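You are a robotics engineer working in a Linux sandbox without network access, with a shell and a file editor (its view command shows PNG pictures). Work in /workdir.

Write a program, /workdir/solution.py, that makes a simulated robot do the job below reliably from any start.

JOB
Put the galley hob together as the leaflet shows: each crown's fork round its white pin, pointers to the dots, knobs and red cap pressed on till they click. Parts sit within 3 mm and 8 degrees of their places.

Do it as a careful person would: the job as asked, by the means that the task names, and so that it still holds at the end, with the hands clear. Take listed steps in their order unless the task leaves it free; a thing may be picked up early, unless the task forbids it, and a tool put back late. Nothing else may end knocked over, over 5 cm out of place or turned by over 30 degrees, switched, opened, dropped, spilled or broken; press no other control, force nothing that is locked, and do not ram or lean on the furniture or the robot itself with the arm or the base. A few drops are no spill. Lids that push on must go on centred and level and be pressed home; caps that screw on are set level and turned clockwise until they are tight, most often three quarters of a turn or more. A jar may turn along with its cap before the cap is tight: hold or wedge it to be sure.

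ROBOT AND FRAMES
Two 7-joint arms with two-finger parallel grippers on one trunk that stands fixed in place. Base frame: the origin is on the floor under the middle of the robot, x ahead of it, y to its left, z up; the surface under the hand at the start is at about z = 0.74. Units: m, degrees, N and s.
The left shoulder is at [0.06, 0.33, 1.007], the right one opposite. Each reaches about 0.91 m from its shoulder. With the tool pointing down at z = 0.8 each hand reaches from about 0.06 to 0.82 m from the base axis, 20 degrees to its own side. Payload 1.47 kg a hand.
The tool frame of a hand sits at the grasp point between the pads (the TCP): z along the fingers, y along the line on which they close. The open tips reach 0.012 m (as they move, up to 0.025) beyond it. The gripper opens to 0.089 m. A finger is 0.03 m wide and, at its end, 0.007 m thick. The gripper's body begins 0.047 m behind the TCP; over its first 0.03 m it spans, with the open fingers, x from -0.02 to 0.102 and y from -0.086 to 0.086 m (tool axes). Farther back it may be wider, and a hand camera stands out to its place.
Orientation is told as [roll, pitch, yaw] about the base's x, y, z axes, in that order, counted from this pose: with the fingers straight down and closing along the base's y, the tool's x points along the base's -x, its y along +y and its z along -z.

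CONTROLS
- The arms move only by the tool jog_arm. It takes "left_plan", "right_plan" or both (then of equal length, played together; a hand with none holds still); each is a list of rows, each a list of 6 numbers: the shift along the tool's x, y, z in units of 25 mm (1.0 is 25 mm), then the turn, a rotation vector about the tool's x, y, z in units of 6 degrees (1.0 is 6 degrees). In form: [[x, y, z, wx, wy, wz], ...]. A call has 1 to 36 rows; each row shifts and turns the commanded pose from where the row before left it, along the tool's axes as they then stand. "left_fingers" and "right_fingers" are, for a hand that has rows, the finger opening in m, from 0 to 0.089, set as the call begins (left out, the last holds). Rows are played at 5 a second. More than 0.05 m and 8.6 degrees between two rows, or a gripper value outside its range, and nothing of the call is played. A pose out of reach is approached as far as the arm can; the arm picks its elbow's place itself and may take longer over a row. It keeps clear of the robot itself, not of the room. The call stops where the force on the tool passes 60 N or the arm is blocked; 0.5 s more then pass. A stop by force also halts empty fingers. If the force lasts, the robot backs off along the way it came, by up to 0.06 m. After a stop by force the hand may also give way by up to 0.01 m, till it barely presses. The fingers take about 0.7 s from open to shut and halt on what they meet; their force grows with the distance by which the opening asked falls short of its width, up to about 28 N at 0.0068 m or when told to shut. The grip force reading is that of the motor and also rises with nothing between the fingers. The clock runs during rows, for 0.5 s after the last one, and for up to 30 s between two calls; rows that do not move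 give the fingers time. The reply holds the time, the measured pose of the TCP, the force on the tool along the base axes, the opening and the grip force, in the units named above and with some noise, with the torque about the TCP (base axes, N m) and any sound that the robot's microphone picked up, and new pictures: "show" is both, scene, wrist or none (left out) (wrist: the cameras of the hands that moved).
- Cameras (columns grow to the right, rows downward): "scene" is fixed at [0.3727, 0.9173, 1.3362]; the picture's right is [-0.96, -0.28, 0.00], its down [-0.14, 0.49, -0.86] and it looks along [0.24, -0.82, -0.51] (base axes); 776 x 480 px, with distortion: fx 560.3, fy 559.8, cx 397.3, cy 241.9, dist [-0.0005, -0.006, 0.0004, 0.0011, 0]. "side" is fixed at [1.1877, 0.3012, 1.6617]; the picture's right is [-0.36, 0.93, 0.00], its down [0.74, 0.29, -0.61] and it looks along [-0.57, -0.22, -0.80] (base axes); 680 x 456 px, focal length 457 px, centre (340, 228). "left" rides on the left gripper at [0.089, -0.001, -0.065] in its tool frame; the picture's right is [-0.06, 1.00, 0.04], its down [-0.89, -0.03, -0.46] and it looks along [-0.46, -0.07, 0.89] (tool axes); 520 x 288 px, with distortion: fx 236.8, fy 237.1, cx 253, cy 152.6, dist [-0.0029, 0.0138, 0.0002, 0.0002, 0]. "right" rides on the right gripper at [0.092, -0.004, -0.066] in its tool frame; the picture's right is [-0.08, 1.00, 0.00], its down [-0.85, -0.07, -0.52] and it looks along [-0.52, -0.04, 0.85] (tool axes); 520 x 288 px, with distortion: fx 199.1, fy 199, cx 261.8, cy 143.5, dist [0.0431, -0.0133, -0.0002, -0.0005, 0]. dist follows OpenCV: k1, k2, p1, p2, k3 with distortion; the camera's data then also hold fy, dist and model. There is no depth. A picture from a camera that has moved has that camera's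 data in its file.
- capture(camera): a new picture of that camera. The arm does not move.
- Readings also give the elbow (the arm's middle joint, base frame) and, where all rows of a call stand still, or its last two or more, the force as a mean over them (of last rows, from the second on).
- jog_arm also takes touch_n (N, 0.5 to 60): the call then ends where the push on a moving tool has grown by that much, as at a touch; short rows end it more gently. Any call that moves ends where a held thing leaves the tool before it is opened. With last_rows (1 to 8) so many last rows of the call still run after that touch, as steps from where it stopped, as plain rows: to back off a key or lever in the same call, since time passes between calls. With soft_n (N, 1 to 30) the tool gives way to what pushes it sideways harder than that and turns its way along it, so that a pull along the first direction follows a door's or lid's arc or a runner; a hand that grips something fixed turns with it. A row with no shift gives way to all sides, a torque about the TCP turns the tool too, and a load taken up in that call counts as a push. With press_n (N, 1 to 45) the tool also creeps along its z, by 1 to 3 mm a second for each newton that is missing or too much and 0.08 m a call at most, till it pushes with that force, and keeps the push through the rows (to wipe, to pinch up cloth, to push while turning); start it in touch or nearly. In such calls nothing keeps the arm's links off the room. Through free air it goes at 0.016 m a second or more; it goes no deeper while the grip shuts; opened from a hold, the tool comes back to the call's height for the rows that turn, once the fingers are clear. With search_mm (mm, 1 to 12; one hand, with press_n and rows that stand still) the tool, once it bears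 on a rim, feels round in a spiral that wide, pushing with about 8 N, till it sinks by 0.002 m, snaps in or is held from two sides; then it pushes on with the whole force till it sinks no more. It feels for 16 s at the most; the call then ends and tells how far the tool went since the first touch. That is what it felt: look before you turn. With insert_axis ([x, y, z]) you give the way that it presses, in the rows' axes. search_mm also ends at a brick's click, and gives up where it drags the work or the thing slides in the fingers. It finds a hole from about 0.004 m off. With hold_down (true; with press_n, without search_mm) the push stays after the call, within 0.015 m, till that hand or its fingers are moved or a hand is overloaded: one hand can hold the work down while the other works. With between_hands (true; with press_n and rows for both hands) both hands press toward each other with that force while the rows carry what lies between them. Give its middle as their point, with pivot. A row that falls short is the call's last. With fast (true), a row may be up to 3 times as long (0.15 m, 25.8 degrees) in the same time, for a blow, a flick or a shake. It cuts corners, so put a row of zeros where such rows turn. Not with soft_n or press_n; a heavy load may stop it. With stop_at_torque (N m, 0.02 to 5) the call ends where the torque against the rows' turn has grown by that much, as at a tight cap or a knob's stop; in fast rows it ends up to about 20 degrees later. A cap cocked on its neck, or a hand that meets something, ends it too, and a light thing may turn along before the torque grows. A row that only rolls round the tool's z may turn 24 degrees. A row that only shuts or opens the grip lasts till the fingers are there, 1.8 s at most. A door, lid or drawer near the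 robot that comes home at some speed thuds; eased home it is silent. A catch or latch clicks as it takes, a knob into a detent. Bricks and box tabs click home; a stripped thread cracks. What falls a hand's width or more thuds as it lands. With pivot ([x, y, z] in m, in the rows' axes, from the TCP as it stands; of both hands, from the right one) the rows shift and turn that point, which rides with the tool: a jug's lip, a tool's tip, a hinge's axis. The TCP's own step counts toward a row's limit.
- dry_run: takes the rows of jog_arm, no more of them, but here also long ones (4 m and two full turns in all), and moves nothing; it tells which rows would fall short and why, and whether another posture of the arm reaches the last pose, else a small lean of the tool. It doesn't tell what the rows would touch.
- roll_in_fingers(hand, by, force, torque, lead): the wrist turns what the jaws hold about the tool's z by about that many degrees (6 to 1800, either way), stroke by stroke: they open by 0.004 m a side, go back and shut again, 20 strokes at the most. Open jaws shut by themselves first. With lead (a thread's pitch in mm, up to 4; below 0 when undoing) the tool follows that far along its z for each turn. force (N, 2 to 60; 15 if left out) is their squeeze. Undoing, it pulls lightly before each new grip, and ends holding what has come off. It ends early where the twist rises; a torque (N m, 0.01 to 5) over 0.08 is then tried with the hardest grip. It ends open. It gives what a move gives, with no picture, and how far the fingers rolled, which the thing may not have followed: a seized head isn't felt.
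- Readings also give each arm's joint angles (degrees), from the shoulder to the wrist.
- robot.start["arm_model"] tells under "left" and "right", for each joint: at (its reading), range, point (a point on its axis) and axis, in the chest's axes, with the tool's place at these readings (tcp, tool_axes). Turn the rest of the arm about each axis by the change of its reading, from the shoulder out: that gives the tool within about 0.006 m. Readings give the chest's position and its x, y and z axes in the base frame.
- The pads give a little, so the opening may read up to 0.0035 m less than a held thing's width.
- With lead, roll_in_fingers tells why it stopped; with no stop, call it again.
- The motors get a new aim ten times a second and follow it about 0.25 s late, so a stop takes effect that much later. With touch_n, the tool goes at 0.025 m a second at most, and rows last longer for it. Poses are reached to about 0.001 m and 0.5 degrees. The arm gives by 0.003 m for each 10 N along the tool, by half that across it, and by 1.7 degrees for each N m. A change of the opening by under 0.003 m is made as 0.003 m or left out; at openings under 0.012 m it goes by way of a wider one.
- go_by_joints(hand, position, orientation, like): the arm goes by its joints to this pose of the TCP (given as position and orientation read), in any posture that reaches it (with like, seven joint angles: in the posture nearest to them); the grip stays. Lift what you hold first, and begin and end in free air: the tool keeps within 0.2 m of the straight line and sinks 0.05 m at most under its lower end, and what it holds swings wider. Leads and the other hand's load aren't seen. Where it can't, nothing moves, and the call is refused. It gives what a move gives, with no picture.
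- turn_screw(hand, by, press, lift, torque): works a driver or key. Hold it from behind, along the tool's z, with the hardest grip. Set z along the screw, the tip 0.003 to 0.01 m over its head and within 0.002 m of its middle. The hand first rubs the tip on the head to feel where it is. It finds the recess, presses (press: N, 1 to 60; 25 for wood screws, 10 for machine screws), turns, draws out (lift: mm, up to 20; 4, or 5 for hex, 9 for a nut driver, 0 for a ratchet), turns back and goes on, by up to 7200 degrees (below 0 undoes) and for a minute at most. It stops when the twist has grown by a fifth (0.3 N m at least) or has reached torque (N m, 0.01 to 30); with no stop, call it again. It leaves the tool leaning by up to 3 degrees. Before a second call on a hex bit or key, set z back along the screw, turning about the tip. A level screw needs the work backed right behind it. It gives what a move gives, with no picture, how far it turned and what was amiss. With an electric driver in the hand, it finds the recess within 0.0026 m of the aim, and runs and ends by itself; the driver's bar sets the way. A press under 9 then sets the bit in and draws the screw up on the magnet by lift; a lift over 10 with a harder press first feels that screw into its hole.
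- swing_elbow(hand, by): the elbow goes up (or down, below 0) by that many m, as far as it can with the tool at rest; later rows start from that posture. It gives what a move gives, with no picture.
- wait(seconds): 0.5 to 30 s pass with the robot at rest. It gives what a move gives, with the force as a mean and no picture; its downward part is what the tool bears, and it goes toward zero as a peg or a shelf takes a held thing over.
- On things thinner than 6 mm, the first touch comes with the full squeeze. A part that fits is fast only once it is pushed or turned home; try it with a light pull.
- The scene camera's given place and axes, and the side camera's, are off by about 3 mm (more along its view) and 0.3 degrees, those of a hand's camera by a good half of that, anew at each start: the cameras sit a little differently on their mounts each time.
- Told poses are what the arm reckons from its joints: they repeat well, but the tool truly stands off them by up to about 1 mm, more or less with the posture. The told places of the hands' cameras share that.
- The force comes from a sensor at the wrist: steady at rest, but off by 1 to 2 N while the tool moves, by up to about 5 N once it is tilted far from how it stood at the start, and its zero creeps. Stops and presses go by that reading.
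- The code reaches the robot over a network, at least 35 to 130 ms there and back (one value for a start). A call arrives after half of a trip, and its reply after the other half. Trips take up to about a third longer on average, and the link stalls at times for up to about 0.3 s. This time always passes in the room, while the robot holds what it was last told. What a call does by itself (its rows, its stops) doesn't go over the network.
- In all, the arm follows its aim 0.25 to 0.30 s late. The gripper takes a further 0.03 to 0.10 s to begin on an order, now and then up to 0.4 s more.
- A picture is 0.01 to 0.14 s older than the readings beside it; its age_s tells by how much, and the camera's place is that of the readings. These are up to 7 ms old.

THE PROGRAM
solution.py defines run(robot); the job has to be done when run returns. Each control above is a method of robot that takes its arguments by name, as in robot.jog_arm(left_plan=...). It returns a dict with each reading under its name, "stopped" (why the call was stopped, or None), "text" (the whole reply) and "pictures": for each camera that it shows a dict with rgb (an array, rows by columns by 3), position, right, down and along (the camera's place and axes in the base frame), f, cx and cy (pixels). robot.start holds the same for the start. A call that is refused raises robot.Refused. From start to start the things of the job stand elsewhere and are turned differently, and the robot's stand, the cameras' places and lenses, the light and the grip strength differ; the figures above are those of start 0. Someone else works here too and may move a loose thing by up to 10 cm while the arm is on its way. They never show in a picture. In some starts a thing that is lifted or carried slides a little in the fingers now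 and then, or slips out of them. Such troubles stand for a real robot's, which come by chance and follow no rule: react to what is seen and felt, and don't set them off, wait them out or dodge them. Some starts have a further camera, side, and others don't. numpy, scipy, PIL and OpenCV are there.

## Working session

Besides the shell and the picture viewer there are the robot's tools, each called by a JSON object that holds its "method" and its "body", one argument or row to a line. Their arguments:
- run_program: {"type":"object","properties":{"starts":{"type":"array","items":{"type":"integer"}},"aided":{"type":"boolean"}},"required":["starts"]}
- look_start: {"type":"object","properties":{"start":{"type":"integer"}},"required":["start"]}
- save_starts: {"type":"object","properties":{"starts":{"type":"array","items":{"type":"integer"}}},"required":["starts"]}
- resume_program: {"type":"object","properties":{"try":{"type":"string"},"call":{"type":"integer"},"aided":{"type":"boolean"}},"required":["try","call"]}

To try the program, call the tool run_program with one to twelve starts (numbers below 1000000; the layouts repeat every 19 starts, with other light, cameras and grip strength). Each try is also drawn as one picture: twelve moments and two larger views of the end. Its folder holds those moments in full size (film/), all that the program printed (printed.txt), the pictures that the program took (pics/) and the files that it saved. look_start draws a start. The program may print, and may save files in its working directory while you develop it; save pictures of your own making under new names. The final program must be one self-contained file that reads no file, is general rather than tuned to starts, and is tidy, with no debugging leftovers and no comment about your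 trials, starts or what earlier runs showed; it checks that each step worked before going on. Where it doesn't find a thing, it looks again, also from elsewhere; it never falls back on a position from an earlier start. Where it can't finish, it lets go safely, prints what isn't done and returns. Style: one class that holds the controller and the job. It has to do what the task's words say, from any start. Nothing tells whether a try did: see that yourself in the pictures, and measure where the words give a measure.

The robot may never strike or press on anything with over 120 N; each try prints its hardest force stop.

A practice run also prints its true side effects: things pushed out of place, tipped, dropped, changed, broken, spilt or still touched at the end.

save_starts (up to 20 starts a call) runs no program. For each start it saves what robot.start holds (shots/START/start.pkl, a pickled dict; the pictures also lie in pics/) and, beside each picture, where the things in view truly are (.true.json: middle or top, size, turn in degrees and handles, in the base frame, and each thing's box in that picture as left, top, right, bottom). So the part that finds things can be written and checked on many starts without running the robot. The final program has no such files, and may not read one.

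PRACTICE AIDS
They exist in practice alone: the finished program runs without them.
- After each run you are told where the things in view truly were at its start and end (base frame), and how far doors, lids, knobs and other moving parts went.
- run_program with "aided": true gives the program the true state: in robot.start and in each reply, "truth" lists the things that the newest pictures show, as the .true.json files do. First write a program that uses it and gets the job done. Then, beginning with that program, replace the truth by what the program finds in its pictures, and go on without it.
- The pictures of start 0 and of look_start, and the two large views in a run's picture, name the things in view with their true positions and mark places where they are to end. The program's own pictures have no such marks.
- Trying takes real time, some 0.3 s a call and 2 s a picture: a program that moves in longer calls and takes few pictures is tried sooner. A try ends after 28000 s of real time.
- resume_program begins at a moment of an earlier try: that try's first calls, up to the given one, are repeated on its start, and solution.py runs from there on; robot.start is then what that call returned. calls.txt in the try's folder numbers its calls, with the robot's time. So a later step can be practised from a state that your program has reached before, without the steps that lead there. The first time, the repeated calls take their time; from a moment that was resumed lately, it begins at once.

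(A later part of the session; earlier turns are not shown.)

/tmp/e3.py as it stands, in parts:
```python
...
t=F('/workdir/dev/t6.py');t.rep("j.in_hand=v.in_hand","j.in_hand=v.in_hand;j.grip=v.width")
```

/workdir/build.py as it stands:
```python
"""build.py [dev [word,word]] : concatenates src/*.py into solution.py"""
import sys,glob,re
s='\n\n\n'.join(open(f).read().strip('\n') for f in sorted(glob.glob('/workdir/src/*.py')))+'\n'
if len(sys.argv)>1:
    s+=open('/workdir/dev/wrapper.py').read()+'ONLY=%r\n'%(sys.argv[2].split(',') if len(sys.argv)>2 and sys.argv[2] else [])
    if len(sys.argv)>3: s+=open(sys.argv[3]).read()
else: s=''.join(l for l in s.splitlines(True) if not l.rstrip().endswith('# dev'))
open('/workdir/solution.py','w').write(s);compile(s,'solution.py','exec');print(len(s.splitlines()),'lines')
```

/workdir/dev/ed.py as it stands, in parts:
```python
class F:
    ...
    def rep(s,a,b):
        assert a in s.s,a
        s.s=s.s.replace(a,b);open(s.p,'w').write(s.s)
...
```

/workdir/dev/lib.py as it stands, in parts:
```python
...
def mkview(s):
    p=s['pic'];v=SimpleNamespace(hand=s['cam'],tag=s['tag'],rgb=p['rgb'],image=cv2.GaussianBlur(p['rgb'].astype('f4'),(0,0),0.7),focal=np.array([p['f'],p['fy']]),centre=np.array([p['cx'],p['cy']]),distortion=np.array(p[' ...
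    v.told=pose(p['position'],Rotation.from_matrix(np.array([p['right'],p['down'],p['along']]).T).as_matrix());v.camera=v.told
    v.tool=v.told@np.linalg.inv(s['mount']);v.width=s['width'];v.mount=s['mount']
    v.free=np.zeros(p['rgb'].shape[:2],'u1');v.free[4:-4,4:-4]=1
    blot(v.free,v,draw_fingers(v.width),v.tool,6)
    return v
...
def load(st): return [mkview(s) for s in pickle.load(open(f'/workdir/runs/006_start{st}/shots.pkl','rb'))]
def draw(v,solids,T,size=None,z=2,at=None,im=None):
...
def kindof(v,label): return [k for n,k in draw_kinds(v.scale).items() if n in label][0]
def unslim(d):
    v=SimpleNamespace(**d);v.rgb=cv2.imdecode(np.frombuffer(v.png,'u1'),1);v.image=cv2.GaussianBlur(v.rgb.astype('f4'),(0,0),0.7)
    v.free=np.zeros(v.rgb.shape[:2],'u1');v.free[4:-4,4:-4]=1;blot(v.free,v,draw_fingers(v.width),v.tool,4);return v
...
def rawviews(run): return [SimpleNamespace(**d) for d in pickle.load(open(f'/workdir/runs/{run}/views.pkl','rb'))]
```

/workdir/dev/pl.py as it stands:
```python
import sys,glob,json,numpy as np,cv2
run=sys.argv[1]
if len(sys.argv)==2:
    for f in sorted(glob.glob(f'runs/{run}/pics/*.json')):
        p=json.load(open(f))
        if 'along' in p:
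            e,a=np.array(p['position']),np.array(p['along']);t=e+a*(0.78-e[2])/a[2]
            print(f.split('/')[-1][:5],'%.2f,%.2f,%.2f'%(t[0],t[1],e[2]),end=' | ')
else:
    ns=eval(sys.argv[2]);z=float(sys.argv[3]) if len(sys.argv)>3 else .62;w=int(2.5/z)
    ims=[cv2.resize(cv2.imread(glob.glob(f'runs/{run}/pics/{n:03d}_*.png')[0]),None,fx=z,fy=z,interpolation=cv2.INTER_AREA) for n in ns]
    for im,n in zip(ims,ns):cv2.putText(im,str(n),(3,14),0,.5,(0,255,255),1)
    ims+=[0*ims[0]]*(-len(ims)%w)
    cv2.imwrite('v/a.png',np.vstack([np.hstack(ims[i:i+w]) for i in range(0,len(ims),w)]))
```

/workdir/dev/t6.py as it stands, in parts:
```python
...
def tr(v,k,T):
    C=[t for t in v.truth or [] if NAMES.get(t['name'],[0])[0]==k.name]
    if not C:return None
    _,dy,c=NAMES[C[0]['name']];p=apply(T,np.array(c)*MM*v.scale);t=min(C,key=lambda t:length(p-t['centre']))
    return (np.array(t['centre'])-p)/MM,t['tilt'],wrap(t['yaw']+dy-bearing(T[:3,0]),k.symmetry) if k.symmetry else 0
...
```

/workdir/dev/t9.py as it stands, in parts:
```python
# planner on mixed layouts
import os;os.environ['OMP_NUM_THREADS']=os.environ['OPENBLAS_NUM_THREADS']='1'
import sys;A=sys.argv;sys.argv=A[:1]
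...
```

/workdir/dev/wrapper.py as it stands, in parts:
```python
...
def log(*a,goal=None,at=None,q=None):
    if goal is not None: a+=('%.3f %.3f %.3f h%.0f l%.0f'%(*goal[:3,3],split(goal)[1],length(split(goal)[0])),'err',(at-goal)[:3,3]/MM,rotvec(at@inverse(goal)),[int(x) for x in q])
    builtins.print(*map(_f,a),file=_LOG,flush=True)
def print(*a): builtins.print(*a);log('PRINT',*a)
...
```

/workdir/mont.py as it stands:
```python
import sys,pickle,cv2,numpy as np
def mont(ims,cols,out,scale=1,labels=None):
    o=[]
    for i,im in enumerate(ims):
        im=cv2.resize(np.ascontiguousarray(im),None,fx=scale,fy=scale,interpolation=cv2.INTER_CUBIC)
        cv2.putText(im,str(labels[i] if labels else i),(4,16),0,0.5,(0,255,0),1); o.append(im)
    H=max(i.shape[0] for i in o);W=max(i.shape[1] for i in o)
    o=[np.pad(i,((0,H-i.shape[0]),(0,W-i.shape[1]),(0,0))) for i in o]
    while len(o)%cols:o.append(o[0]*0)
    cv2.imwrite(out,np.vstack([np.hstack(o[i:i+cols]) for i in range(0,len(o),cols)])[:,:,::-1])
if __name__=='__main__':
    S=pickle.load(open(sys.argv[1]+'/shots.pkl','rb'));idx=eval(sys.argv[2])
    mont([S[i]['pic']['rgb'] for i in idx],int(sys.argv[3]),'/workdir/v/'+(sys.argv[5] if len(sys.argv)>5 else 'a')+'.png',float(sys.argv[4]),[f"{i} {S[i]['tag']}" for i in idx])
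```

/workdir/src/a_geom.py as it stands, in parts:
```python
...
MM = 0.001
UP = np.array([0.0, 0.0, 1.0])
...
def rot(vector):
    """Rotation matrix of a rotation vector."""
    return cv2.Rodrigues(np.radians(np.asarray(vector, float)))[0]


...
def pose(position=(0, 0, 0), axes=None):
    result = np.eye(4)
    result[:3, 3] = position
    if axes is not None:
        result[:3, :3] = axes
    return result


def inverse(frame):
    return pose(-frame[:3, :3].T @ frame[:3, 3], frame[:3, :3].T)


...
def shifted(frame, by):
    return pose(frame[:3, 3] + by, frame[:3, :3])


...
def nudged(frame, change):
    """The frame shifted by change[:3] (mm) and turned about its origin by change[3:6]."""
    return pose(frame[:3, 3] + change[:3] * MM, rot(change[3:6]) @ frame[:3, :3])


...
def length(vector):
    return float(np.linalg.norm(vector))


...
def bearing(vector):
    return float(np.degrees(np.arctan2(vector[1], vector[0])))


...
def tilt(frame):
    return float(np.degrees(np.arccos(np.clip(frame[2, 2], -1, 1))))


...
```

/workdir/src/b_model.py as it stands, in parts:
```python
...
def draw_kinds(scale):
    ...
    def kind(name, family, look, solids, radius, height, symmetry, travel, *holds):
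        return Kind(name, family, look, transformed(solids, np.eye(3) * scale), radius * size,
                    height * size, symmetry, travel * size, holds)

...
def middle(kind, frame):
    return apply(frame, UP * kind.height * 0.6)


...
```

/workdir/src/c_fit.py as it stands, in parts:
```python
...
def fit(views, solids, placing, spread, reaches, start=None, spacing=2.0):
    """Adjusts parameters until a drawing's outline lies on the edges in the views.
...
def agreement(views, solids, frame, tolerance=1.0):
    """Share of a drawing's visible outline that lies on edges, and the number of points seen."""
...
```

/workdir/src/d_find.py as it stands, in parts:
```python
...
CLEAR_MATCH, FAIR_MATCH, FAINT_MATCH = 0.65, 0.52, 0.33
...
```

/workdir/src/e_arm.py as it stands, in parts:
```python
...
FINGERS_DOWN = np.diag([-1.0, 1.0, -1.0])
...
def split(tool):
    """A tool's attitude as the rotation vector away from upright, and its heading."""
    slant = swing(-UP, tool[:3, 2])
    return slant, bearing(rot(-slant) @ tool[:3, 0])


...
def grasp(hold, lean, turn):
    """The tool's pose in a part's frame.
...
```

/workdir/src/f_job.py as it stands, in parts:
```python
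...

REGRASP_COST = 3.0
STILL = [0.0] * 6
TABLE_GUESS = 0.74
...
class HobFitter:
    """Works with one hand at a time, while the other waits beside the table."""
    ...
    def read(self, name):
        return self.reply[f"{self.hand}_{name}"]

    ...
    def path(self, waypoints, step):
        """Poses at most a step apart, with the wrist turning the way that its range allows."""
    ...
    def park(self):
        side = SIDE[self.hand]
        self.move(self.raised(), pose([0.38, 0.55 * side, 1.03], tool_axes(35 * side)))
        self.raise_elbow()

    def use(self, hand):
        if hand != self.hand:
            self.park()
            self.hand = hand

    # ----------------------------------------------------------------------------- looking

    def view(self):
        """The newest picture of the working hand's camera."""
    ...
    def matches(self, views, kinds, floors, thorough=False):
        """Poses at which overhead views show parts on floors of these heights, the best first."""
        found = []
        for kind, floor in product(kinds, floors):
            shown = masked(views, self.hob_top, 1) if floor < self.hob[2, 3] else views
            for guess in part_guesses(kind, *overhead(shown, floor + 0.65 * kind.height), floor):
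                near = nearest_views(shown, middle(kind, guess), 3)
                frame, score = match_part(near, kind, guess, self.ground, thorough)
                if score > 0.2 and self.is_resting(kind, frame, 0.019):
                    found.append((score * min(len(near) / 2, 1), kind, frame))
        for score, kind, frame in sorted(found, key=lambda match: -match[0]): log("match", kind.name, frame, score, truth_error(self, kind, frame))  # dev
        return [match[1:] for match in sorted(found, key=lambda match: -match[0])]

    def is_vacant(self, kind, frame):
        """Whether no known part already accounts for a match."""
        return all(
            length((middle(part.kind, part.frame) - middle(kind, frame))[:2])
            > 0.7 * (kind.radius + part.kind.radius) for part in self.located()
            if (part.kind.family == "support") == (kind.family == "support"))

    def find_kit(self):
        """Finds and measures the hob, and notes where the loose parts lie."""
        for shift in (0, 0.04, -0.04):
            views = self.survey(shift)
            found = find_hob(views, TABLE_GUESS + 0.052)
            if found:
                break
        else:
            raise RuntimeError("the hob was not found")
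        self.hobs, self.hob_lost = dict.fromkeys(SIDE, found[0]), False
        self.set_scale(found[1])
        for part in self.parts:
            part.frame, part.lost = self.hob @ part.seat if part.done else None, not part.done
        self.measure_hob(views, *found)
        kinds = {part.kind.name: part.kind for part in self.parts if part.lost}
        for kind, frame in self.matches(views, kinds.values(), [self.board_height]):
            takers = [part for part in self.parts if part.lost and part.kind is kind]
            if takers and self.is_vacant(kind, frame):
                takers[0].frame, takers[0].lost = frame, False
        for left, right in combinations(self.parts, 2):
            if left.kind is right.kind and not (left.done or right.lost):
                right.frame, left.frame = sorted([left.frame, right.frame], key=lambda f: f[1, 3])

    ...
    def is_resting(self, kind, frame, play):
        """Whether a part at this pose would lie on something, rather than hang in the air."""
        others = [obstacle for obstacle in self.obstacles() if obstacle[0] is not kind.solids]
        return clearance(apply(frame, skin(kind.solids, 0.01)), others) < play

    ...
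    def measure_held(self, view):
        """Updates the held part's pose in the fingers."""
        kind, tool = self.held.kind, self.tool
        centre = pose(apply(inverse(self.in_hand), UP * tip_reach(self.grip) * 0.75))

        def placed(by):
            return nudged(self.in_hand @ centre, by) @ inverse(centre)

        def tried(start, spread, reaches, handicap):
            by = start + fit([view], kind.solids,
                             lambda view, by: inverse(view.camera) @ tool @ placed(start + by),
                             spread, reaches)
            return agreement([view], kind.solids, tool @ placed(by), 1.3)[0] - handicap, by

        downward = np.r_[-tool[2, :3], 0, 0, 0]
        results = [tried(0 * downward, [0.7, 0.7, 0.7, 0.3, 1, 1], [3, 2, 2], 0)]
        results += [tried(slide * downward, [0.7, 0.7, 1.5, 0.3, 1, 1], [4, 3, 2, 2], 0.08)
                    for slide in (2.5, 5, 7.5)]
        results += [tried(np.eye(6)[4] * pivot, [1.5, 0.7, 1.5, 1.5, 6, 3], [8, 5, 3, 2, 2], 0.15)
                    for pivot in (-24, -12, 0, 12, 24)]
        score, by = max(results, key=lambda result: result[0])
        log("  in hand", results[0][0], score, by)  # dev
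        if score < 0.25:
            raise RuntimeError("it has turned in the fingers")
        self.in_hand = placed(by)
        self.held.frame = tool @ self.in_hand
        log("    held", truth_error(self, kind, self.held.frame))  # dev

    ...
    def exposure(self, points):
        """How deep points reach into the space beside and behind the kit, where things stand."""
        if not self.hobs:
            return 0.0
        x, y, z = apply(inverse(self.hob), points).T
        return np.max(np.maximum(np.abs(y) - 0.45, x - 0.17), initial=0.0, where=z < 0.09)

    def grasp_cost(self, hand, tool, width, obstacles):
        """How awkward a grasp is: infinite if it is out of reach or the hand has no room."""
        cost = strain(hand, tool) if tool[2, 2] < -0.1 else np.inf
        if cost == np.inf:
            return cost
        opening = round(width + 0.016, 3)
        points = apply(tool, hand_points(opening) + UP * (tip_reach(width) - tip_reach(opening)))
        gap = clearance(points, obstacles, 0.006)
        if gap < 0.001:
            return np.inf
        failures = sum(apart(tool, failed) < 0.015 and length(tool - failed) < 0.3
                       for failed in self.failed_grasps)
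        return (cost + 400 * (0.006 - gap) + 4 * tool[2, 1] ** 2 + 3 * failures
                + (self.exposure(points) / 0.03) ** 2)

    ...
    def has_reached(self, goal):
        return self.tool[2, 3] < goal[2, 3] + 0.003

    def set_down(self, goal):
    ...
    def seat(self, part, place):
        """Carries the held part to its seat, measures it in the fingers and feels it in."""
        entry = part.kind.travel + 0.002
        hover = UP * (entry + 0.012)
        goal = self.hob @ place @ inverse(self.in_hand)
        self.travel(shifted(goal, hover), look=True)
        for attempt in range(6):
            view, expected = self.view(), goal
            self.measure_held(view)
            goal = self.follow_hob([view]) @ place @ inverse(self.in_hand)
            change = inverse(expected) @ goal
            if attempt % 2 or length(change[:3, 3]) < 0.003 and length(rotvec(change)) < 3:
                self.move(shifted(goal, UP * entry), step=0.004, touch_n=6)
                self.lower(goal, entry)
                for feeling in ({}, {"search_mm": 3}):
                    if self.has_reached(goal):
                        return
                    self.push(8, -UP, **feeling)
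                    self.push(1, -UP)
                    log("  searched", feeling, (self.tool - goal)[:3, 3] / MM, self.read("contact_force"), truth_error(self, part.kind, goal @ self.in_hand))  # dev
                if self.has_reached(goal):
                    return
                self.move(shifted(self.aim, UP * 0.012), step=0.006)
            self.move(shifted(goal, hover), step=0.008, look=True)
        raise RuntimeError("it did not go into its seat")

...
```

View /workdir/v/a.png

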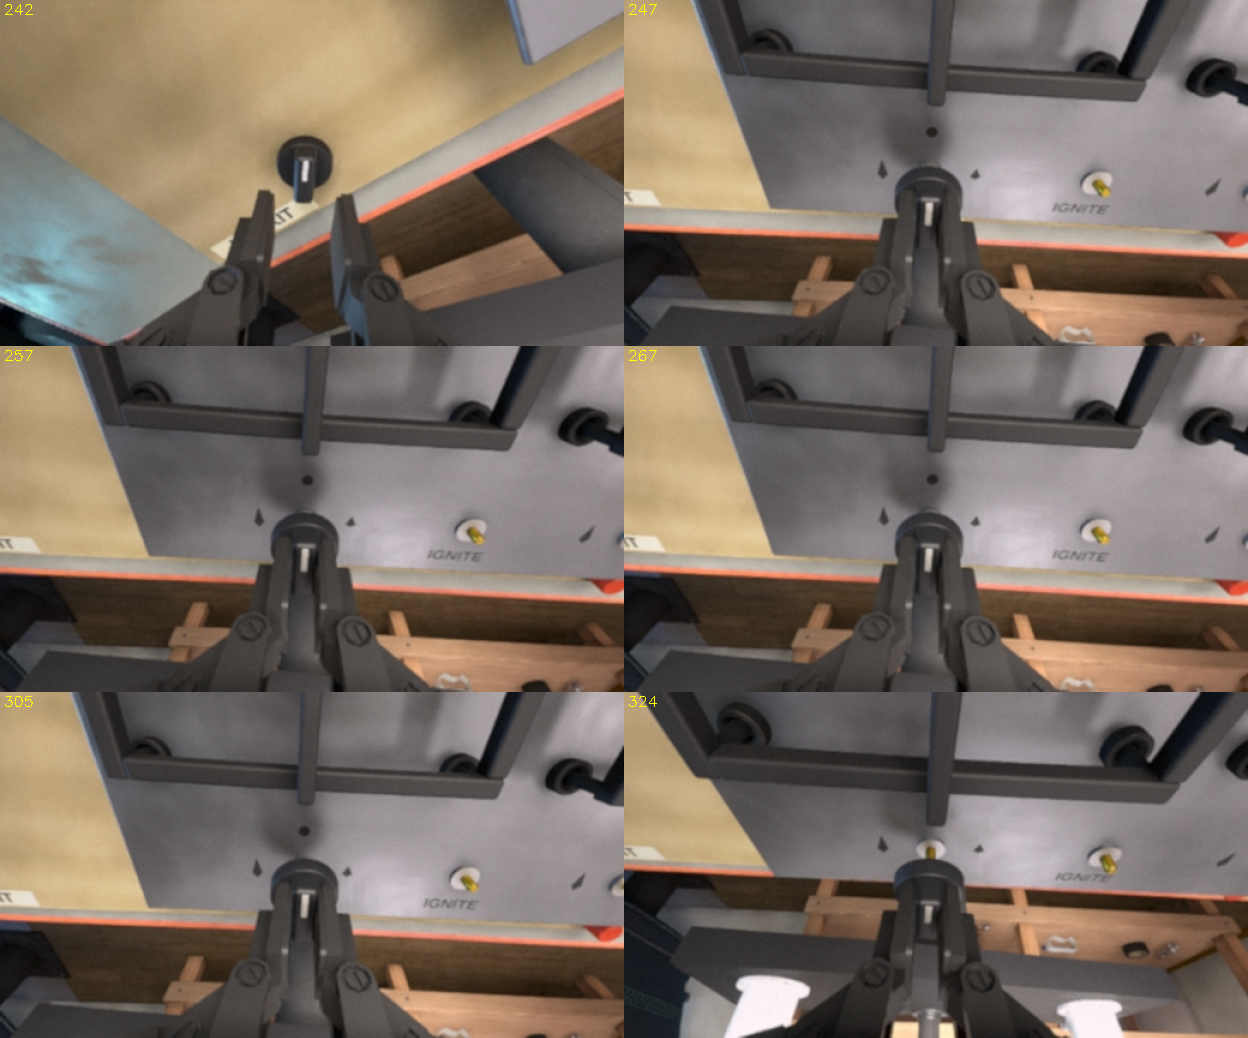

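```bash
cd /workdir && python3 build.py dev >/dev/null && cat > dev/probe.py <<'E'
def run(robot):
    s=robot.start
    builtins.print({k:v for k,v in s.items() if k.startswith('left') and 'joint' not in k}, s.get('stopped'), s.get('heard'))
    r=robot.capture(camera='left')
    builtins.print([(t['name'],t['centre'],t['yaw'],t.get('tilt')) for t in r.get('truth',[]) if t['name'] in('hob pan','control knob','pan support')])
    pickle.dump(r,open('r.pkl','wb'))
E
python3 build.py dev '' dev/probe.py; sed -n '196,210p' runs/017_start116/calls.txt | awk '{printf "%s:%s ",$1,$2}'
```

```text
1601 lines
196:641.6 197:646.7 198:649.5 199:650.5 200:653.0 201:659.0 202:660.3 203:662.1 204:664.6 205:666.9 206:669.1 207:686.4 208:688.6 209:690.0 210:691.4 
```

{"method": "resume_program", "body": {
  "try": "017_start116",
  "call": 204,
  "aided": true
}}

```text
start 116: the program ran to its end; ended at 665 s after 1 calls; force stops 0; side effects: hob small knob is still touched; picture: runs/019_start116/film.png
truly, at the start (base frame, m): large burner crown middle [0.626, -0.24, 0.758], turned -104.0 degrees; large burner cap middle [0.694, -0.409, 0.753], turned -9.0 degrees; pan support middle [0.783, -0.299, 0.771], turned -82.0 degrees; small burner crown middle [0.57, 0.267, 0.758], turned -64.0 degrees; small burner cap middle [0.506, 0.413, 0.754], turned 115.0 degrees; pan support middle [0.724, 0.376, 0.771], turned 104.0 degrees; control knob middle [0.587, -0.389, 0.758], turned 40.0 degrees; control knob middle [0.501, 0.31, 0.758], turned -124.0 degrees; igniter cap middle [0.523, -0.158, 0.754], turned -114.0 degrees; hob pan middle [0.675, 0.022, 0.78], turned -84.0 degrees; hob kit board middle [0.662, 0.021, 0.744], turned -84.0 degrees
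truly, at the end (base frame, m): large burner crown middle [0.691, 0.122, 0.801], turned -84.0 degrees; large burner cap middle [0.697, 0.123, 0.814], turned 93.0 degrees; pan support middle [0.718, -0.073, 0.813], turned -84.0 degrees; small burner crown middle [0.713, -0.073, 0.801], turned -83.0 degrees; small burner cap middle [0.719, -0.073, 0.814], turned -14.0 degrees; pan support middle [0.696, 0.123, 0.813], turned 6.0 degrees; control knob middle [0.587, -0.389, 0.758], turned 40.0 degrees; control knob middle [0.563, 0.109, 0.805], turned -83.0 degrees; igniter cap middle [0.523, -0.159, 0.754], turned -114.0 degrees; hob pan middle [0.675, 0.022, 0.78], turned -84.0 degrees; hob kit board middle [0.662, 0.021, 0.744], turned -84.0 degrees; light bulb box middle [0.6, -0.568, 0.8], turned 15.0 degrees; hob leaflet middle [0.988, 0.068, 0.873], turned -94.0 degrees
truly, parts that move: brown return box inner wall turns from 90 (shut) to 0 (open) degrees: 0 at the start, 0 to 0 on the way, 0 at the end
{'left_position': [0.5622, 0.1092, 0.8339], 'left_orientation': [0.5, 0.7, -173.3], 'left_contact_force': [4.3, -1.2, -1.3], 'left_torque': [-0.1, -0.22, 0.01], 'left_gripper_width': 0.012, 'left_grip_force': 27.3, 'left_elbow': [0.2331, 0.313, 1.2489]} stopped in row 10 (left hand): the force on the tool changed by as much as was asked; the commanded pose now lies on the row's line, as far along as the tool got None
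[('pan support', [0.718, -0.073, 0.813], -84.0, 0), ('pan support', [0.696, 0.123, 0.813], 6.0, 0), ('control knob', [0.587, -0.389, 0.758], 40.0, 0), ('control knob', [0.563, 0.109, 0.805], -83.0, 1), ('hob pan', [0.675, 0.022, 0.78], -84.0, 0)]
```

```bash
cd /workdir
cat dev/t6.py; ls runs/019_start116; cat > dev/t13.py <<'E'
exec(open('/workdir/dev/lib.py').read())
import json
r=pickle.load(open('/workdir/runs/019_start116/r.pkl','rb'))
print([k for k in r]);p=r['pictures']['left']
print([ (t['name'],t['centre'],t['size']) for t in r['truth']])
E
python3 dev/t13.py
```

```text
# in-hand benchmark: t6.py [build] [list]
exec(open('/workdir/dev/lib.py').read())
import os
def truth_error(*a):return ''
def tr(v,k,T):
    C=[t for t in v.truth or [] if NAMES.get(t['name'],[0])[0]==k.name]
    if not C:return None
    _,dy,c=NAMES[C[0]['name']];p=apply(T,np.array(c)*MM*v.scale);t=min(C,key=lambda t:length(p-t['centre']))
    return (np.array(t['centre'])-p)/MM,t['tilt'],wrap(t['yaw']+dy-bearing(T[:3,0]),k.symmetry) if k.symmetry else 0
if 'build' in sys.argv:
    C=[]
    for f in sorted(glob.glob('runs/0*/views.pkl')):
        D=pickle.load(open(f,'rb'))
        for i,d in enumerate(D):
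            if d['held'] and d['truth'] and not D[i-1]['held']:C.append((f.split('/')[1],i,d))
    pickle.dump(C,open('dev/held.pkl','wb'))
R={}
for run,i,d in pickle.load(open('dev/held.pkl','rb')):
    v=unslim(d);k=kindof(v,v.held);a=tr(v,k,v.tool@v.in_hand)
    if a is None or length(a[0])>25:continue
    if run<'011' and k.family in('knob','button'):continue
    class J(HobFitter): tool=v.tool
    j=J(SimpleNamespace(start={}));j.held=SimpleNamespace(kind=k,frame=None);j.in_hand=v.in_hand;j.grip=v.width
    try:j.measure_held(v)
    except RuntimeError:pass
    T=v.tool@j.in_hand;b=tr(v,k,T);s=agreement([v],k.solids,T,1.3)[0]
    R.setdefault(k.name,[]).append([*(b[0]@rot(UP*split(v.tool)[1])),b[2],s])
    if length(a[0])>2.2 and 'list' in sys.argv or length(b[0])>2.2 or abs(tilt(T)-b[1])>3:print(run,i,k.name,'lean %.0f'%length(split(v.tool)[0]),'slid',a[0]@rot(UP*split(v.tool)[1]),a[1],'%.1f'%a[2],'| left',b[0],'tilt %.0f yaw %.1f s %.2f'%(tilt(T),b[2],s))
for n,r in R.items():r=np.array(r);print(n,len(r),np.median(r,0),r.std(0),'min s %.2f'%r[:,4].min())
calls.txt
film
film.png
log.txt
pics
printed.txt
r.pkl
solution.py
['stopped', 'text', 'taken', 'truth', 'pictures']
[('large burner crown', [0.691, 0.122, 0.801], [0.056, 0.067, 0.023]), ('large burner cap', [0.697, 0.123, 0.814], [0.058, 0.058, 0.015]), ('pan support', [0.718, -0.073, 0.813], [0.153, 0.153, 0.048]), ('small burner crown', [0.713, -0.073, 0.801], [0.042, 0.053, 0.023]), ('small burner cap', [0.719, -0.073, 0.814], [0.044, 0.044, 0.015]), ('pan support', [0.696, 0.123, 0.813], [0.153, 0.153, 0.048]), ('control knob', [0.587, -0.389, 0.758], [0.036, 0.036, 0.024]), ('control knob', [0.563, 0.109, 0.805], [0.036, 0.036, 0.024]), ('igniter cap', [0.523, -0.159, 0.754], [0.019, 0.019, 0.016]), ('hob pan',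 [0.675, 0.022, 0.78], [0.401, 0.276, 0.067]), ('hob kit board', [0.662, 0.021, 0.744], [0.852, 0.337, 0.006]), ('light bulb box', [0.6, -0.568, 0.8], [0.062, 0.062, 0.118]), ('hob leaflet', [0.988, 0.068, 0.873], [0.42, 0.193, 0.265])]
```

```bash
cd /workdir && cat > dev/t13.py <<'E'
exec(open('/workdir/dev/lib.py').read())
import json
r=pickle.load(open('/workdir/runs/019_start116/r.pkl','rb'));p=r['pictures']['left']
tool=pose([0.5622,0.1092,0.8339],Rotation.from_euler('xyz',[0.5,0.7,-173.3],degrees=True).as_matrix()@FINGERS_DOWN)
M=inverse(tool)@pose(p['position'],Rotation.from_matrix(np.array([p['right'],p['down'],p['along']]).T).as_matrix())
def pic(n,run='017_start116',width=0.012):
    f=glob.glob(f'/workdir/runs/{run}/pics/{n:03d}_*.png')[0];hand=f.split('_')[-1][:-4];p=json.load(open(f[:-4]+'.json'))
    p['rgb']=cv2.imread(f)[...,::-1].copy()
    return mkview(dict(pic=p,cam=hand,tag=n,mount=M,width=width))
k=draw_kinds(1.003)['knob']
true=inverse(tool)@pose([0.563,0.109,0.805-0.012],rot(UP*7));nom=inverse(grasp(k.holds[0],0,0))
print(true[:3,3]/MM,nom[:3,3]/MM)
ims=[]
for n in (247,257,305):
    v=pic(n);v.camera=v.told
    for slide in (0,2.5,5,7.5):
        st=np.array([0,0,slide,0,0,0.])
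        by=st+fit([v],k.solids,lambda view,by:inverse(view.camera)@v.tool@nudged(nom,st+by),[.7,.7,1.5 if slide else .7,.3,1,1],[4,3,2,2][slide==0:])
        T=v.tool@nudged(nom,by);print(n,slide,by,agreement([v],k.solids,T,1.3),agreement([v],k.solids[-1:],T,1.3))
        if n==247:ims.append(draw(v,k.solids,T,size=100,z=3,at=middle(k,T)))
cv2.imwrite('v/a.png',np.hstack(ims)[...,::-1])
E
python3 dev/t13.py
```

```text
[ 0.27 -0.07 40.91] [ 0.    0.   34.89]
247 0 [-0.39 -0.08 -0.26  0.    0.16  0.03] (0.151099437840517, 53) (0.24045134719012318, 18)
247 2.5 [ 0.4   0.62  3.41  0.07 -0.09  0.35] (0.2163406976499138, 60) (0.5004917584232674, 18)
247 5 [ 0.65  0.98  7.02  0.03 -0.35 -0.05] (0.9061844006565075, 67) (0.9659989997442749, 18)
247 7.5 [ 0.22  0.99  7.83  0.03 -0.02 -0.05] (0.9035854745524365, 67) (0.9655915614046828, 18)
257 0 [-0.63 -0.43 -0.43 -0.02  0.24  0.08] (0.21701211041711765, 49) (0.17798172434101203, 16)
257 2.5 [ 0.53  0.54  3.82  0.08 -0.12  0.41] (0.29074383126544967, 64) (0.5171596633830066, 19)
257 5 [ 0.65  1.    6.95  0.   -0.37 -0.12] (0.8973958299854327, 67) (0.9627772349397011, 18)
257 7.5 [ 0.22  1.04  7.78 -0.   -0.02 -0.13] (0.8973316617178826, 67) (0.964370730420905, 18)
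305 0 [-0.34 -0.53 -0.21 -0.03  0.12 -0.02] (0.11593000484890817, 52) (0.12464783664782916, 18)
305 2.5 [ 0.44  0.51  3.5   0.07 -0.1   0.37] (0.22136850415168424, 62) (0.4476439389764513, 19)
305 5 [ 0.63  0.96  6.98  0.04 -0.37 -0.02] (0.9026734202770287, 67) (0.9628482259532629, 18)
305 7.5 [ 0.22  0.99  7.77  0.03 -0.04 -0.04] (0.9037491835586157, 67) (0.9620450966564111, 18)
```

View /workdir/v/a.png

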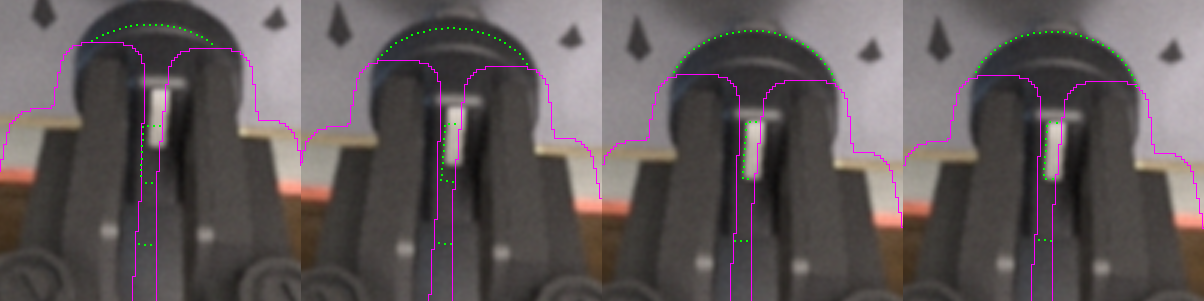

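```bash
cd /workdir && cat > dev/t14.py <<'E'
# in-hand benchmark with simulated slides
import os;os.environ['OMP_NUM_THREADS']=os.environ['OPENBLAS_NUM_THREADS']='1'
src=open('/workdir/dev/t6.py').read();exec(src[:src.index('R={}')])
from multiprocessing import Pool
D=[x for x in pickle.load(open('dev/held.pkl','rb')) if x[0]>='012']
def one(n):
    run,i,d=D[n];v=unslim(d);k=kindof(v,v.held);a=tr(v,k,v.tool@v.in_hand);out=[]
    if a is None or length(a[0])>2.2 or a[1]>3:return []
    class J(HobFitter): tool=v.tool
    for slide in (0,2,4,6,8):
        j=J(SimpleNamespace(start={}));j.held=SimpleNamespace(kind=k,frame=None);j.grip=v.width
        j.in_hand=inverse(v.tool)@shifted(v.tool@v.in_hand,UP*slide*MM)
        try:j.measure_held(v)
        except RuntimeError:pass
        T=v.tool@j.in_hand;b=tr(v,k,T)[0];out.append((k.family,slide,length(b[:2]),abs(b[2])))
    return out
R=[x for o in Pool(2).map(one,range(len(D))) for x in o]
for f in sorted({r[0] for r in R}):
    print('%8s'%f,sum(r[:2]==(f,0) for r in R),end=' ')
    for s in (0,2,4,6,8):
        e=np.array([r[2:] for r in R if r[:2]==(f,s)]);print('| %d: xy %.1f/%.1f z %.1f/%.1f'%(s,e[:,0].mean(),e[:,0].max(),e[:,1].mean(),e[:,1].max()),end=' ')
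    print()
E
time python3 dev/t14.py build
```

```text
  button 20 | 0: xy 0.5/0.9 z 0.5/1.1 | 2: xy 0.8/1.5 z 1.0/1.9 | 4: xy 0.6/1.2 z 0.6/1.6 | 6: xy 0.5/1.1 z 0.6/1.3 | 8: xy 0.6/1.0 z 0.6/1.5 
     cap 57 | 0: xy 0.6/1.2 z 0.6/1.6 | 2: xy 0.7/1.7 z 1.1/2.5 | 4: xy 0.7/1.9 z 1.0/3.2 | 6: xy 0.6/1.3 z 0.8/2.4 | 8: xy 0.6/1.3 z 1.0/8.5 
   crown 61 | 0: xy 0.6/1.9 z 0.5/2.0 | 2: xy 0.6/1.6 z 0.7/1.8 | 4: xy 0.7/2.0 z 0.7/2.1 | 6: xy 0.7/1.5 z 0.6/2.2 | 8: xy 0.6/1.8 z 0.6/1.9 
    knob 39 | 0: xy 0.5/1.3 z 0.5/1.5 | 2: xy 0.8/1.6 z 1.0/2.4 | 4: xy 0.7/2.4 z 0.8/4.0 | 6: xy 0.6/1.4 z 0.6/1.5 | 8: xy 0.6/1.6 z 0.5/1.5 
 support 35 | 0: xy 0.5/1.3 z 0.7/1.7 | 2: xy 0.5/1.3 z 0.7/1.7 | 4: xy 0.5/1.3 z 0.8/2.5 | 6: xy 0.5/1.3 z 0.7/1.7 | 8: xy 0.5/1.3 z 0.7/1.7 
real	1m1.376s
user	1m55.227s
sys	0m1.569s
```

```bash
cd /workdir && cat dev/ed.py && python3 - <<'E'
import sys;sys.path.insert(0,'dev')
p='src/f_job.py';s=open(p).read()
a=s.index('        def tried(start, spread, reaches, handicap):');b=s.index('        downward = np.r_')
s=s[:a]+'''        def tried(start, spread, reaches, handicap):
            change = fit([view], kind.solids,
                         lambda view, by: inverse(view.camera) @ tool @ placed(start + by),
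                         spread, reaches)
            score = agreement([view], kind.solids, tool @ placed(start + change), 1.3)[0] - handicap
            return score - CC * length((change / spread)[:3]) ** 2, score, start + change

'''+s[b:]
s=s.replace('''        score, by = max(results, key=lambda result: result[0])
        log("  in hand"''','''        _, score, by = max(results, key=lambda result: result[0])
        log("  in hand"''')
open(p,'w').write(s)
E
sed -i 's/^from multiprocessing import Pool$/from multiprocessing import Pool\nCC=float(sys.argv[1])/' dev/t14.py; for c in 0.01 0.02 0.04; do echo $c; python3 dev/t14.py $c; done
```

```text
class F:
    def __init__(s,p): s.p='/workdir/src/'+p if '/' not in p else p;s.s=open(s.p).read()
    def rep(s,a,b):
        assert a in s.s,a
        s.s=s.s.replace(a,b);open(s.p,'w').write(s.s)
    def between(s,a,b,new):
        i=s.s.index(a);j=s.s.index(b,i) if b else len(s.s);s.s=s.s[:i]+new+s.s[j:];open(s.p,'w').write(s.s)
0.01
  button 20 | 0: xy 0.5/0.9 z 0.5/1.1 | 2: xy 0.8/1.5 z 1.0/1.9 | 4: xy 0.6/1.2 z 0.6/1.4 | 6: xy 0.6/1.1 z 0.6/1.3 | 8: xy 0.6/1.0 z 0.5/1.3 
     cap 57 | 0: xy 0.6/1.2 z 0.6/1.6 | 2: xy 0.7/1.7 z 1.1/2.5 | 4: xy 0.7/1.8 z 0.9/3.2 | 6: xy 0.6/1.3 z 0.7/2.0 | 8: xy 0.6/1.3 z 1.0/8.5 
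   crown 61 | 0: xy 0.6/1.9 z 0.5/2.0 | 2: xy 0.7/1.6 z 0.8/1.8 | 4: xy 0.7/2.0 z 0.6/2.1 | 6: xy 0.7/1.8 z 0.6/2.2 | 8: xy 0.6/1.8 z 0.6/1.9 
    knob 39 | 0: xy 0.5/1.3 z 0.5/1.5 | 2: xy 0.8/1.6 z 1.0/2.4 | 4: xy 0.7/1.7 z 0.8/4.0 | 6: xy 0.6/1.4 z 0.6/2.1 | 8: xy 0.5/1.6 z 0.5/1.5 
 support 35 | 0: xy 0.5/1.3 z 0.7/1.7 | 2: xy 0.5/1.3 z 0.7/1.7 | 4: xy 0.5/1.3 z 0.7/1.7 | 6: xy 0.5/1.3 z 0.7/1.7 | 8: xy 0.5/1.3 z 0.7/1.7 
0.02
  button 20 | 0: xy 0.5/0.9 z 0.5/1.1 | 2: xy 0.7/1.5 z 0.8/1.8 | 4: xy 0.6/1.2 z 0.6/1.4 | 6: xy 0.6/1.1 z 0.6/1.3 | 8: xy 0.6/1.0 z 0.5/1.3 
     cap 57 | 0: xy 0.6/1.2 z 0.6/1.6 | 2: xy 0.7/1.7 z 1.0/2.5 | 4: xy 0.6/1.2 z 0.7/2.0 | 6: xy 0.6/1.3 z 0.7/2.0 | 8: xy 0.6/1.3 z 0.8/8.5 
   crown 61 | 0: xy 0.6/1.9 z 0.5/2.0 | 2: xy 0.7/1.6 z 0.7/2.1 | 4: xy 0.7/2.0 z 0.6/2.1 | 6: xy 0.7/1.8 z 0.6/2.2 | 8: xy 0.6/1.8 z 0.6/1.9 
    knob 39 | 0: xy 0.5/1.3 z 0.5/1.5 | 2: xy 0.8/1.6 z 1.0/2.4 | 4: xy 0.6/1.5 z 0.6/2.0 | 6: xy 0.6/1.4 z 0.6/2.1 | 8: xy 0.5/1.6 z 0.5/1.5 
 support 35 | 0: xy 0.5/1.3 z 0.7/1.7 | 2: xy 0.5/1.3 z 0.7/1.7 | 4: xy 0.5/1.3 z 0.7/1.7 | 6: xy 0.5/1.3 z 0.7/1.7 | 8: xy 0.5/1.3 z 0.7/1.7 
0.04
  button 20 | 0: xy 0.5/0.9 z 0.5/1.1 | 2: xy 0.6/1.4 z 0.6/1.8 | 4: xy 0.6/1.2 z 0.6/1.4 | 6: xy 0.6/1.1 z 0.6/1.3 | 8: xy 0.6/1.0 z 0.6/1.3 
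     cap 57 | 0: xy 0.6/1.2 z 0.6/1.6 | 2: xy 0.6/1.3 z 0.8/2.3 | 4: xy 0.6/1.2 z 0.7/2.0 | 6: xy 0.6/1.3 z 0.7/2.0 | 8: xy 0.6/1.3 z 0.8/8.5 
   crown 61 | 0: xy 0.6/1.9 z 0.5/2.0 | 2: xy 0.6/1.9 z 0.6/2.1 | 4: xy 0.7/2.0 z 0.6/2.1 | 6: xy 0.6/1.8 z 0.6/1.8 | 8: xy 0.6/1.8 z 0.6/1.9 
    knob 39 | 0: xy 0.5/1.3 z 0.5/1.5 | 2: xy 0.6/1.6 z 0.7/2.4 | 4: xy 0.6/1.5 z 0.6/2.0 | 6: xy 0.6/1.4 z 0.5/2.1 | 8: xy 0.5/1.6 z 0.5/1.5 
 support 35 | 0: xy 0.5/1.3 z 0.7/1.7 | 2: xy 0.5/1.3 z 0.7/1.7 | 4: xy 0.5/1.3 z 0.7/1.7 | 6: xy 0.5/1.3 z 0.7/1.7 | 8: xy 0.5/1.3 z 0.7/1.7 
```

```bash
cd /workdir && python3 - <<'E'
exec(open('dev/ed.py').read())
f=F('f_job.py')
f.rep("score - CC * length","score - 0.03 * length")
f.rep("for slide in (2.5, 5, 7.5)]","for slide in (2.5, 5, 7.5, 10)]")
f.rep('''            self.park()
            self.hand = hand
''','''            self.park()
            self.hand = hand
            for part in self.parts:
                if part.done:
                    part.frame = self.hob @ part.seat
''')
f.rep('''    def use(self, hand):
''','''    def use(self, hand):
        """Changes hands. Each has its own measure of the hob, and so of the fitted parts."""
''')
f.rep('''        if gap < 0.001:
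            return np.inf
''','''        if gap < -0.001:
            return np.inf
''')
f.rep('''        return (cost + 400 * (0.006 - gap) + 4 * tool[2, 1] ** 2 + 3 * failures
                + (self.exposure(points) / 0.03) ** 2)''','''        return (cost + 400 * (0.006 - gap) + LAST_RESORT_COST * (gap < 0.001) + 3 * failures
                + 4 * tool[2, 1] ** 2 + (self.exposure(points) / 0.03) ** 2)''')
f.rep("REGRASP_COST = 3.0\n","REGRASP_COST, LAST_RESORT_COST = 3, 1000\n")
f.rep('''        return self.tool[2, 3] < goal[2, 3] + 0.003
''','''        return self.tool[2, 3] < goal[2, 3] + min(0.55 * self.held.kind.travel, 0.0045)
''')
f.rep("for attempt in range(6):","for attempt in range(3):")
E
cat > dev/t15.py <<'E'
# replay survey of a final-build run: t15.py RUN
exec(open('/workdir/dev/lib.py').read())
import json
run=sys.argv[1]
ref=rawviews('018_start117');M={v.hand:inverse(v.tool)@v.told for v in ref};del ref
FS=[f for f in sorted(glob.glob(f'/workdir/runs/{run}/pics/*.png')) if not f.split('/')[-1].startswith('000')]
def pic(f):
    hand=f.split('_')[-1][:-4];p=json.load(open(f[:-4]+'.json'));p['rgb']=cv2.imread(f)[...,::-1].copy()
    return mkview(dict(pic=p,cam=hand,tag=0,mount=M[hand],width=.089))
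def show(fr):return '<%.4f %.4f %.4f b%.1f t%.1f>'%(*fr[:3,3],bearing(fr[:3,0]),tilt(fr))
def truth_error(*a):return ''
def log(*a,**k):print(*[show(x) if isinstance(x,np.ndarray) and x.shape==(4,4) else round(x,2) if isinstance(x,float) else x for x in a])
j=HobFitter(SimpleNamespace(start={}));j.hand='right';j.use=lambda h:setattr(j,'hand',h);j.look=lambda *a:pic(FS.pop(0))
j.find_kit()
for p in j.parts:print(p.label,p.frame is not None and show(p.frame))
E
python3 dev/t15.py 017_start114 | grep -E "knob"; python3 dev/pl.py 017_start114 | tr '|' '\n' | tail -52 | tr '\n' '|'
```

```text
match knob <0.5820 0.4502 0.7449 b-73.9 t0.0> 0.88 
match knob <0.9327 -0.0929 0.7465 b-4.0 t0.0> 0.31 
match knob <0.4574 -0.0262 0.7425 b-54.2 t0.0> 0.25 
match knob <0.6496 0.2989 0.7362 b48.2 t0.0> 0.24 
match knob <0.7742 0.4553 0.7464 b130.8 t0.0> 0.23 
left knob <0.5820 0.4502 0.7449 b-73.9 t0.0>
right knob <0.9327 -0.0929 0.7465 b-4.0 t0.0>
 202_r 0.74,-0.29,0.97 | 203_r 0.70,-0.27,0.91 | 208_r 0.68,-0.06,0.93 | 213_r 0.72,-0.08,1.03 | 214_r 0.72,-0.07,1.04 | 215_r 0.71,-0.07,1.04 | 218_l 0.58,0.46,0.92 | 219_l 0.58,0.45,0.95 | 221_l 0.59,0.44,0.92 | 222_l 0.59,0.43,0.89 | 226_l 0.61,0.13,0.91 | 236_l 0.60,0.12,0.97 | 237_l 0.60,0.13,0.99 | 238_l 0.61,0.15,0.97 | 240_l 0.92,-0.08,1.12 | 241_l 0.92,-0.08,1.12 | 242_l 0.92,-0.09,1.12 | 244_l 0.91,0.11,1.02 | 245_l 0.91,0.11,1.02 | 247_l 0.91,0.12,1.02 | 248_l 0.69,0.71,1.09 | 249_l 0.55,0.59,1.09 | 250_l 0.69,0.47,1.09 | 251_l 0.55,0.35,1.09 | 252_l 0.69,0.23,1.09 | 253_l 0.55,0.11,1.09 | 255_r 0.55,-0.61,1.09 | 257_r 0.68,-0.49,1.09 | 258_r 0.55,-0.37,1.09 | 260_r 0.68,-0.25,1.09 | 261_r 0.55,-0.13,1.09 | 263_r 0.68,-0.01,1.09 | 264_r 0.47,-0.32,0.92 | 266_r 0.47,-0.30,0.94 | 267_r 0.47,-0.29,0.92 | 268_r 0.47,-0.34,0.88 | 273_r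 0.60,-0.07,0.91 | 283_r 0.58,-0.05,0.97 | 284_r 0.59,-0.06,0.99 | 285_r 0.59,-0.07,0.97 | 286_r 0.51,-0.10,0.92 | 287_r 0.52,-0.11,0.94 | 288_r 0.53,-0.12,0.92 | 289_r 0.55,-0.12,0.88 | 293_r 0.61,0.05,0.91 | 301_r 0.60,0.03,0.97 | 302_r 0.60,0.04,0.99 | 303_r 0.59,0.04,0.97 | 304_r 0.69,0.03,1.09 | 305_r 0.69,0.03,1.08 | 306_r 0.69,0.03,1.08 | 
```

```bash
cd /workdir && python3 - <<'E'
exec(open('dev/ed.py').read())
f=F('f_job.py')
f.rep('''                if score > 0.2 and self.is_resting(kind, frame, 0.019):
''','''                if score > least and self.is_resting(kind, frame, 0.019):
''')
f.rep('''        """Poses at which overhead views show parts on floors of these heights, the best first."""
        found = []
''','''        """Poses at which overhead views show parts on floors of these heights, the best first."""
        found, least = [], 0.2 if thorough else FAIR_MATCH
''')
f.rep('''        kinds = {part.kind.name: part.kind for part in self.parts if part.lost}
        for kind, frame in self.matches(views, kinds.values(), [self.board_height]):
            takers = [part for part in self.parts if part.lost and part.kind is kind]
            if takers and self.is_vacant(kind, frame):
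                takers[0].frame, takers[0].lost = frame, False
''','''        for thorough in (False, True):
            kinds = {part.kind.name: part.kind for part in self.parts if part.lost}
            for kind, frame in self.matches(views, kinds.values(), [self.board_height], thorough):
                takers = [part for part in self.parts if part.lost and part.kind is kind]
                if takers and self.is_vacant(kind, frame):
                    takers[0].frame, takers[0].lost = frame, False
''')
E
sed -i 's/^for p in j.parts:print.*/print(run,*["%s %.3f,%.3f t%.0f"%("".join(w[0] for w in p.label.split())+p.label[-1],*middle(p.kind,p.frame)[:2],tilt(p.frame)) if p.frame is not None else p.label+" NONE" for p in j.parts],sep=" | ")/' dev/t15.py
export OMP_NUM_THREADS=1 OPENBLAS_NUM_THREADS=1; time (ls -d runs/017_* | cut -d/ -f2 | xargs -P2 -I{} sh -c 'python3 dev/t15.py {} | tail -1')
```

```text
017_start111 | lcn 0.631,-0.237 t0 | scn 0.607,0.283 t0 | lcp 0.636,-0.345 t0 | scp 0.602,0.391 t0 | lpst 0.754,0.369 t0 | rpst 0.776,-0.309 t0 | lkb 0.613,0.438 t0 | rkb 0.536,-0.242 t0 | rcp 0.569,-0.378 t0
017_start110 | lcn 0.632,-0.198 t0 | scn 0.613,0.331 t0 | lcp 0.612,-0.373 t0 | scp 0.682,0.499 t0 | lpst 0.755,0.383 t0 | rpst 0.773,-0.247 t0 | lkb 0.542,0.378 t0 | rkb 0.515,-0.217 t13 | rcp 0.514,-0.382 t0
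017_start113 | lcn 0.480,-0.376 t15 | scn 0.601,0.300 t0 | lcp 0.600,-0.322 t0 | scp 0.601,0.407 t0 | lpst 0.753,0.407 t2 | rpst 0.744,-0.291 t0 | lkb 0.533,0.349 t0 | rkb 0.499,-0.260 t0 | rcp 0.691,-0.404 t0
017_start112 | lcn 0.515,0.030 t17 | scn 0.618,0.323 t0 | lcp 0.652,-0.275 t0 | scp 0.611,0.426 t0 | lpst 0.751,0.403 t0 | rpst 0.790,-0.216 t0 | lkb 0.577,0.471 t0 | rkb 0.519,-0.094 t12 | rcp 0.688,-0.318 t0
017_start115 | lcn 0.656,-0.286 t0 | scn 0.613,0.387 t0 | lcp 0.553,-0.311 t0 | scp 0.555,0.565 t20 | lpst 0.765,0.503 t2 | rpst 0.767,-0.160 t0 | lkb 0.545,0.433 t0 | rkb 0.502,0.075 t0 | rcp 0.523,-0.106 t0
017_start114 | lcn 0.601,-0.413 t18 | scn 0.649,0.299 t0 | lcp 0.590,-0.338 t0 | scp 0.776,0.455 t0 | lpst 0.791,0.325 t0 | rpst 0.737,-0.289 t0 | lkb 0.582,0.450 t0 | rkb 0.469,-0.022 t88 | rcp 0.515,-0.114 t0
017_start116 | lcn 0.631,-0.241 t0 | scn 0.575,0.269 t0 | lcp 0.693,-0.410 t23 | scp 0.506,0.413 t0 | lpst 0.724,0.376 t0 | rpst 0.783,-0.300 t0 | lkb 0.501,0.310 t0 | rkb 0.587,-0.389 t0 | rcp 0.523,-0.159 t0
017_start117 | lcn 0.578,-0.375 t0 | scn 0.641,0.148 t0 | lcp 0.565,-0.484 t0 | scp 0.626,0.301 t0 | lpst 0.811,0.220 t0 | rpst 0.725,-0.440 t0 | lkb 0.580,0.206 t0 | rkb 0.466,-0.346 t18 | rcp 0.477,-0.420 t0
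017_start118 | lcn 0.500,-0.313 t0 | scn 0.641,0.346 t0 | lcp 0.590,-0.283 t0 | scp 0.698,0.505 t0 | lpst 0.804,0.443 t2 | rpst 0.745,-0.246 t0 | lkb 0.610,0.479 t0 | rkb 0.526,-0.218 t0 | rcp 0.605,-0.344 t0
017_start128 | lcn 0.614,0.031 t0 | scn 0.443,0.352 t42 | lcp 0.677,-0.151 t0 | scp 0.542,0.628 t0 | lpst 0.692,0.652 t2 | rpst 0.759,-0.004 t0 | lkb 0.495,0.670 t0 | rkb 0.487,0.140 t18 | rcp 0.601,-0.153 t0
real	1m28.808s
user	2m45.808s
sys	0m2.981s
```

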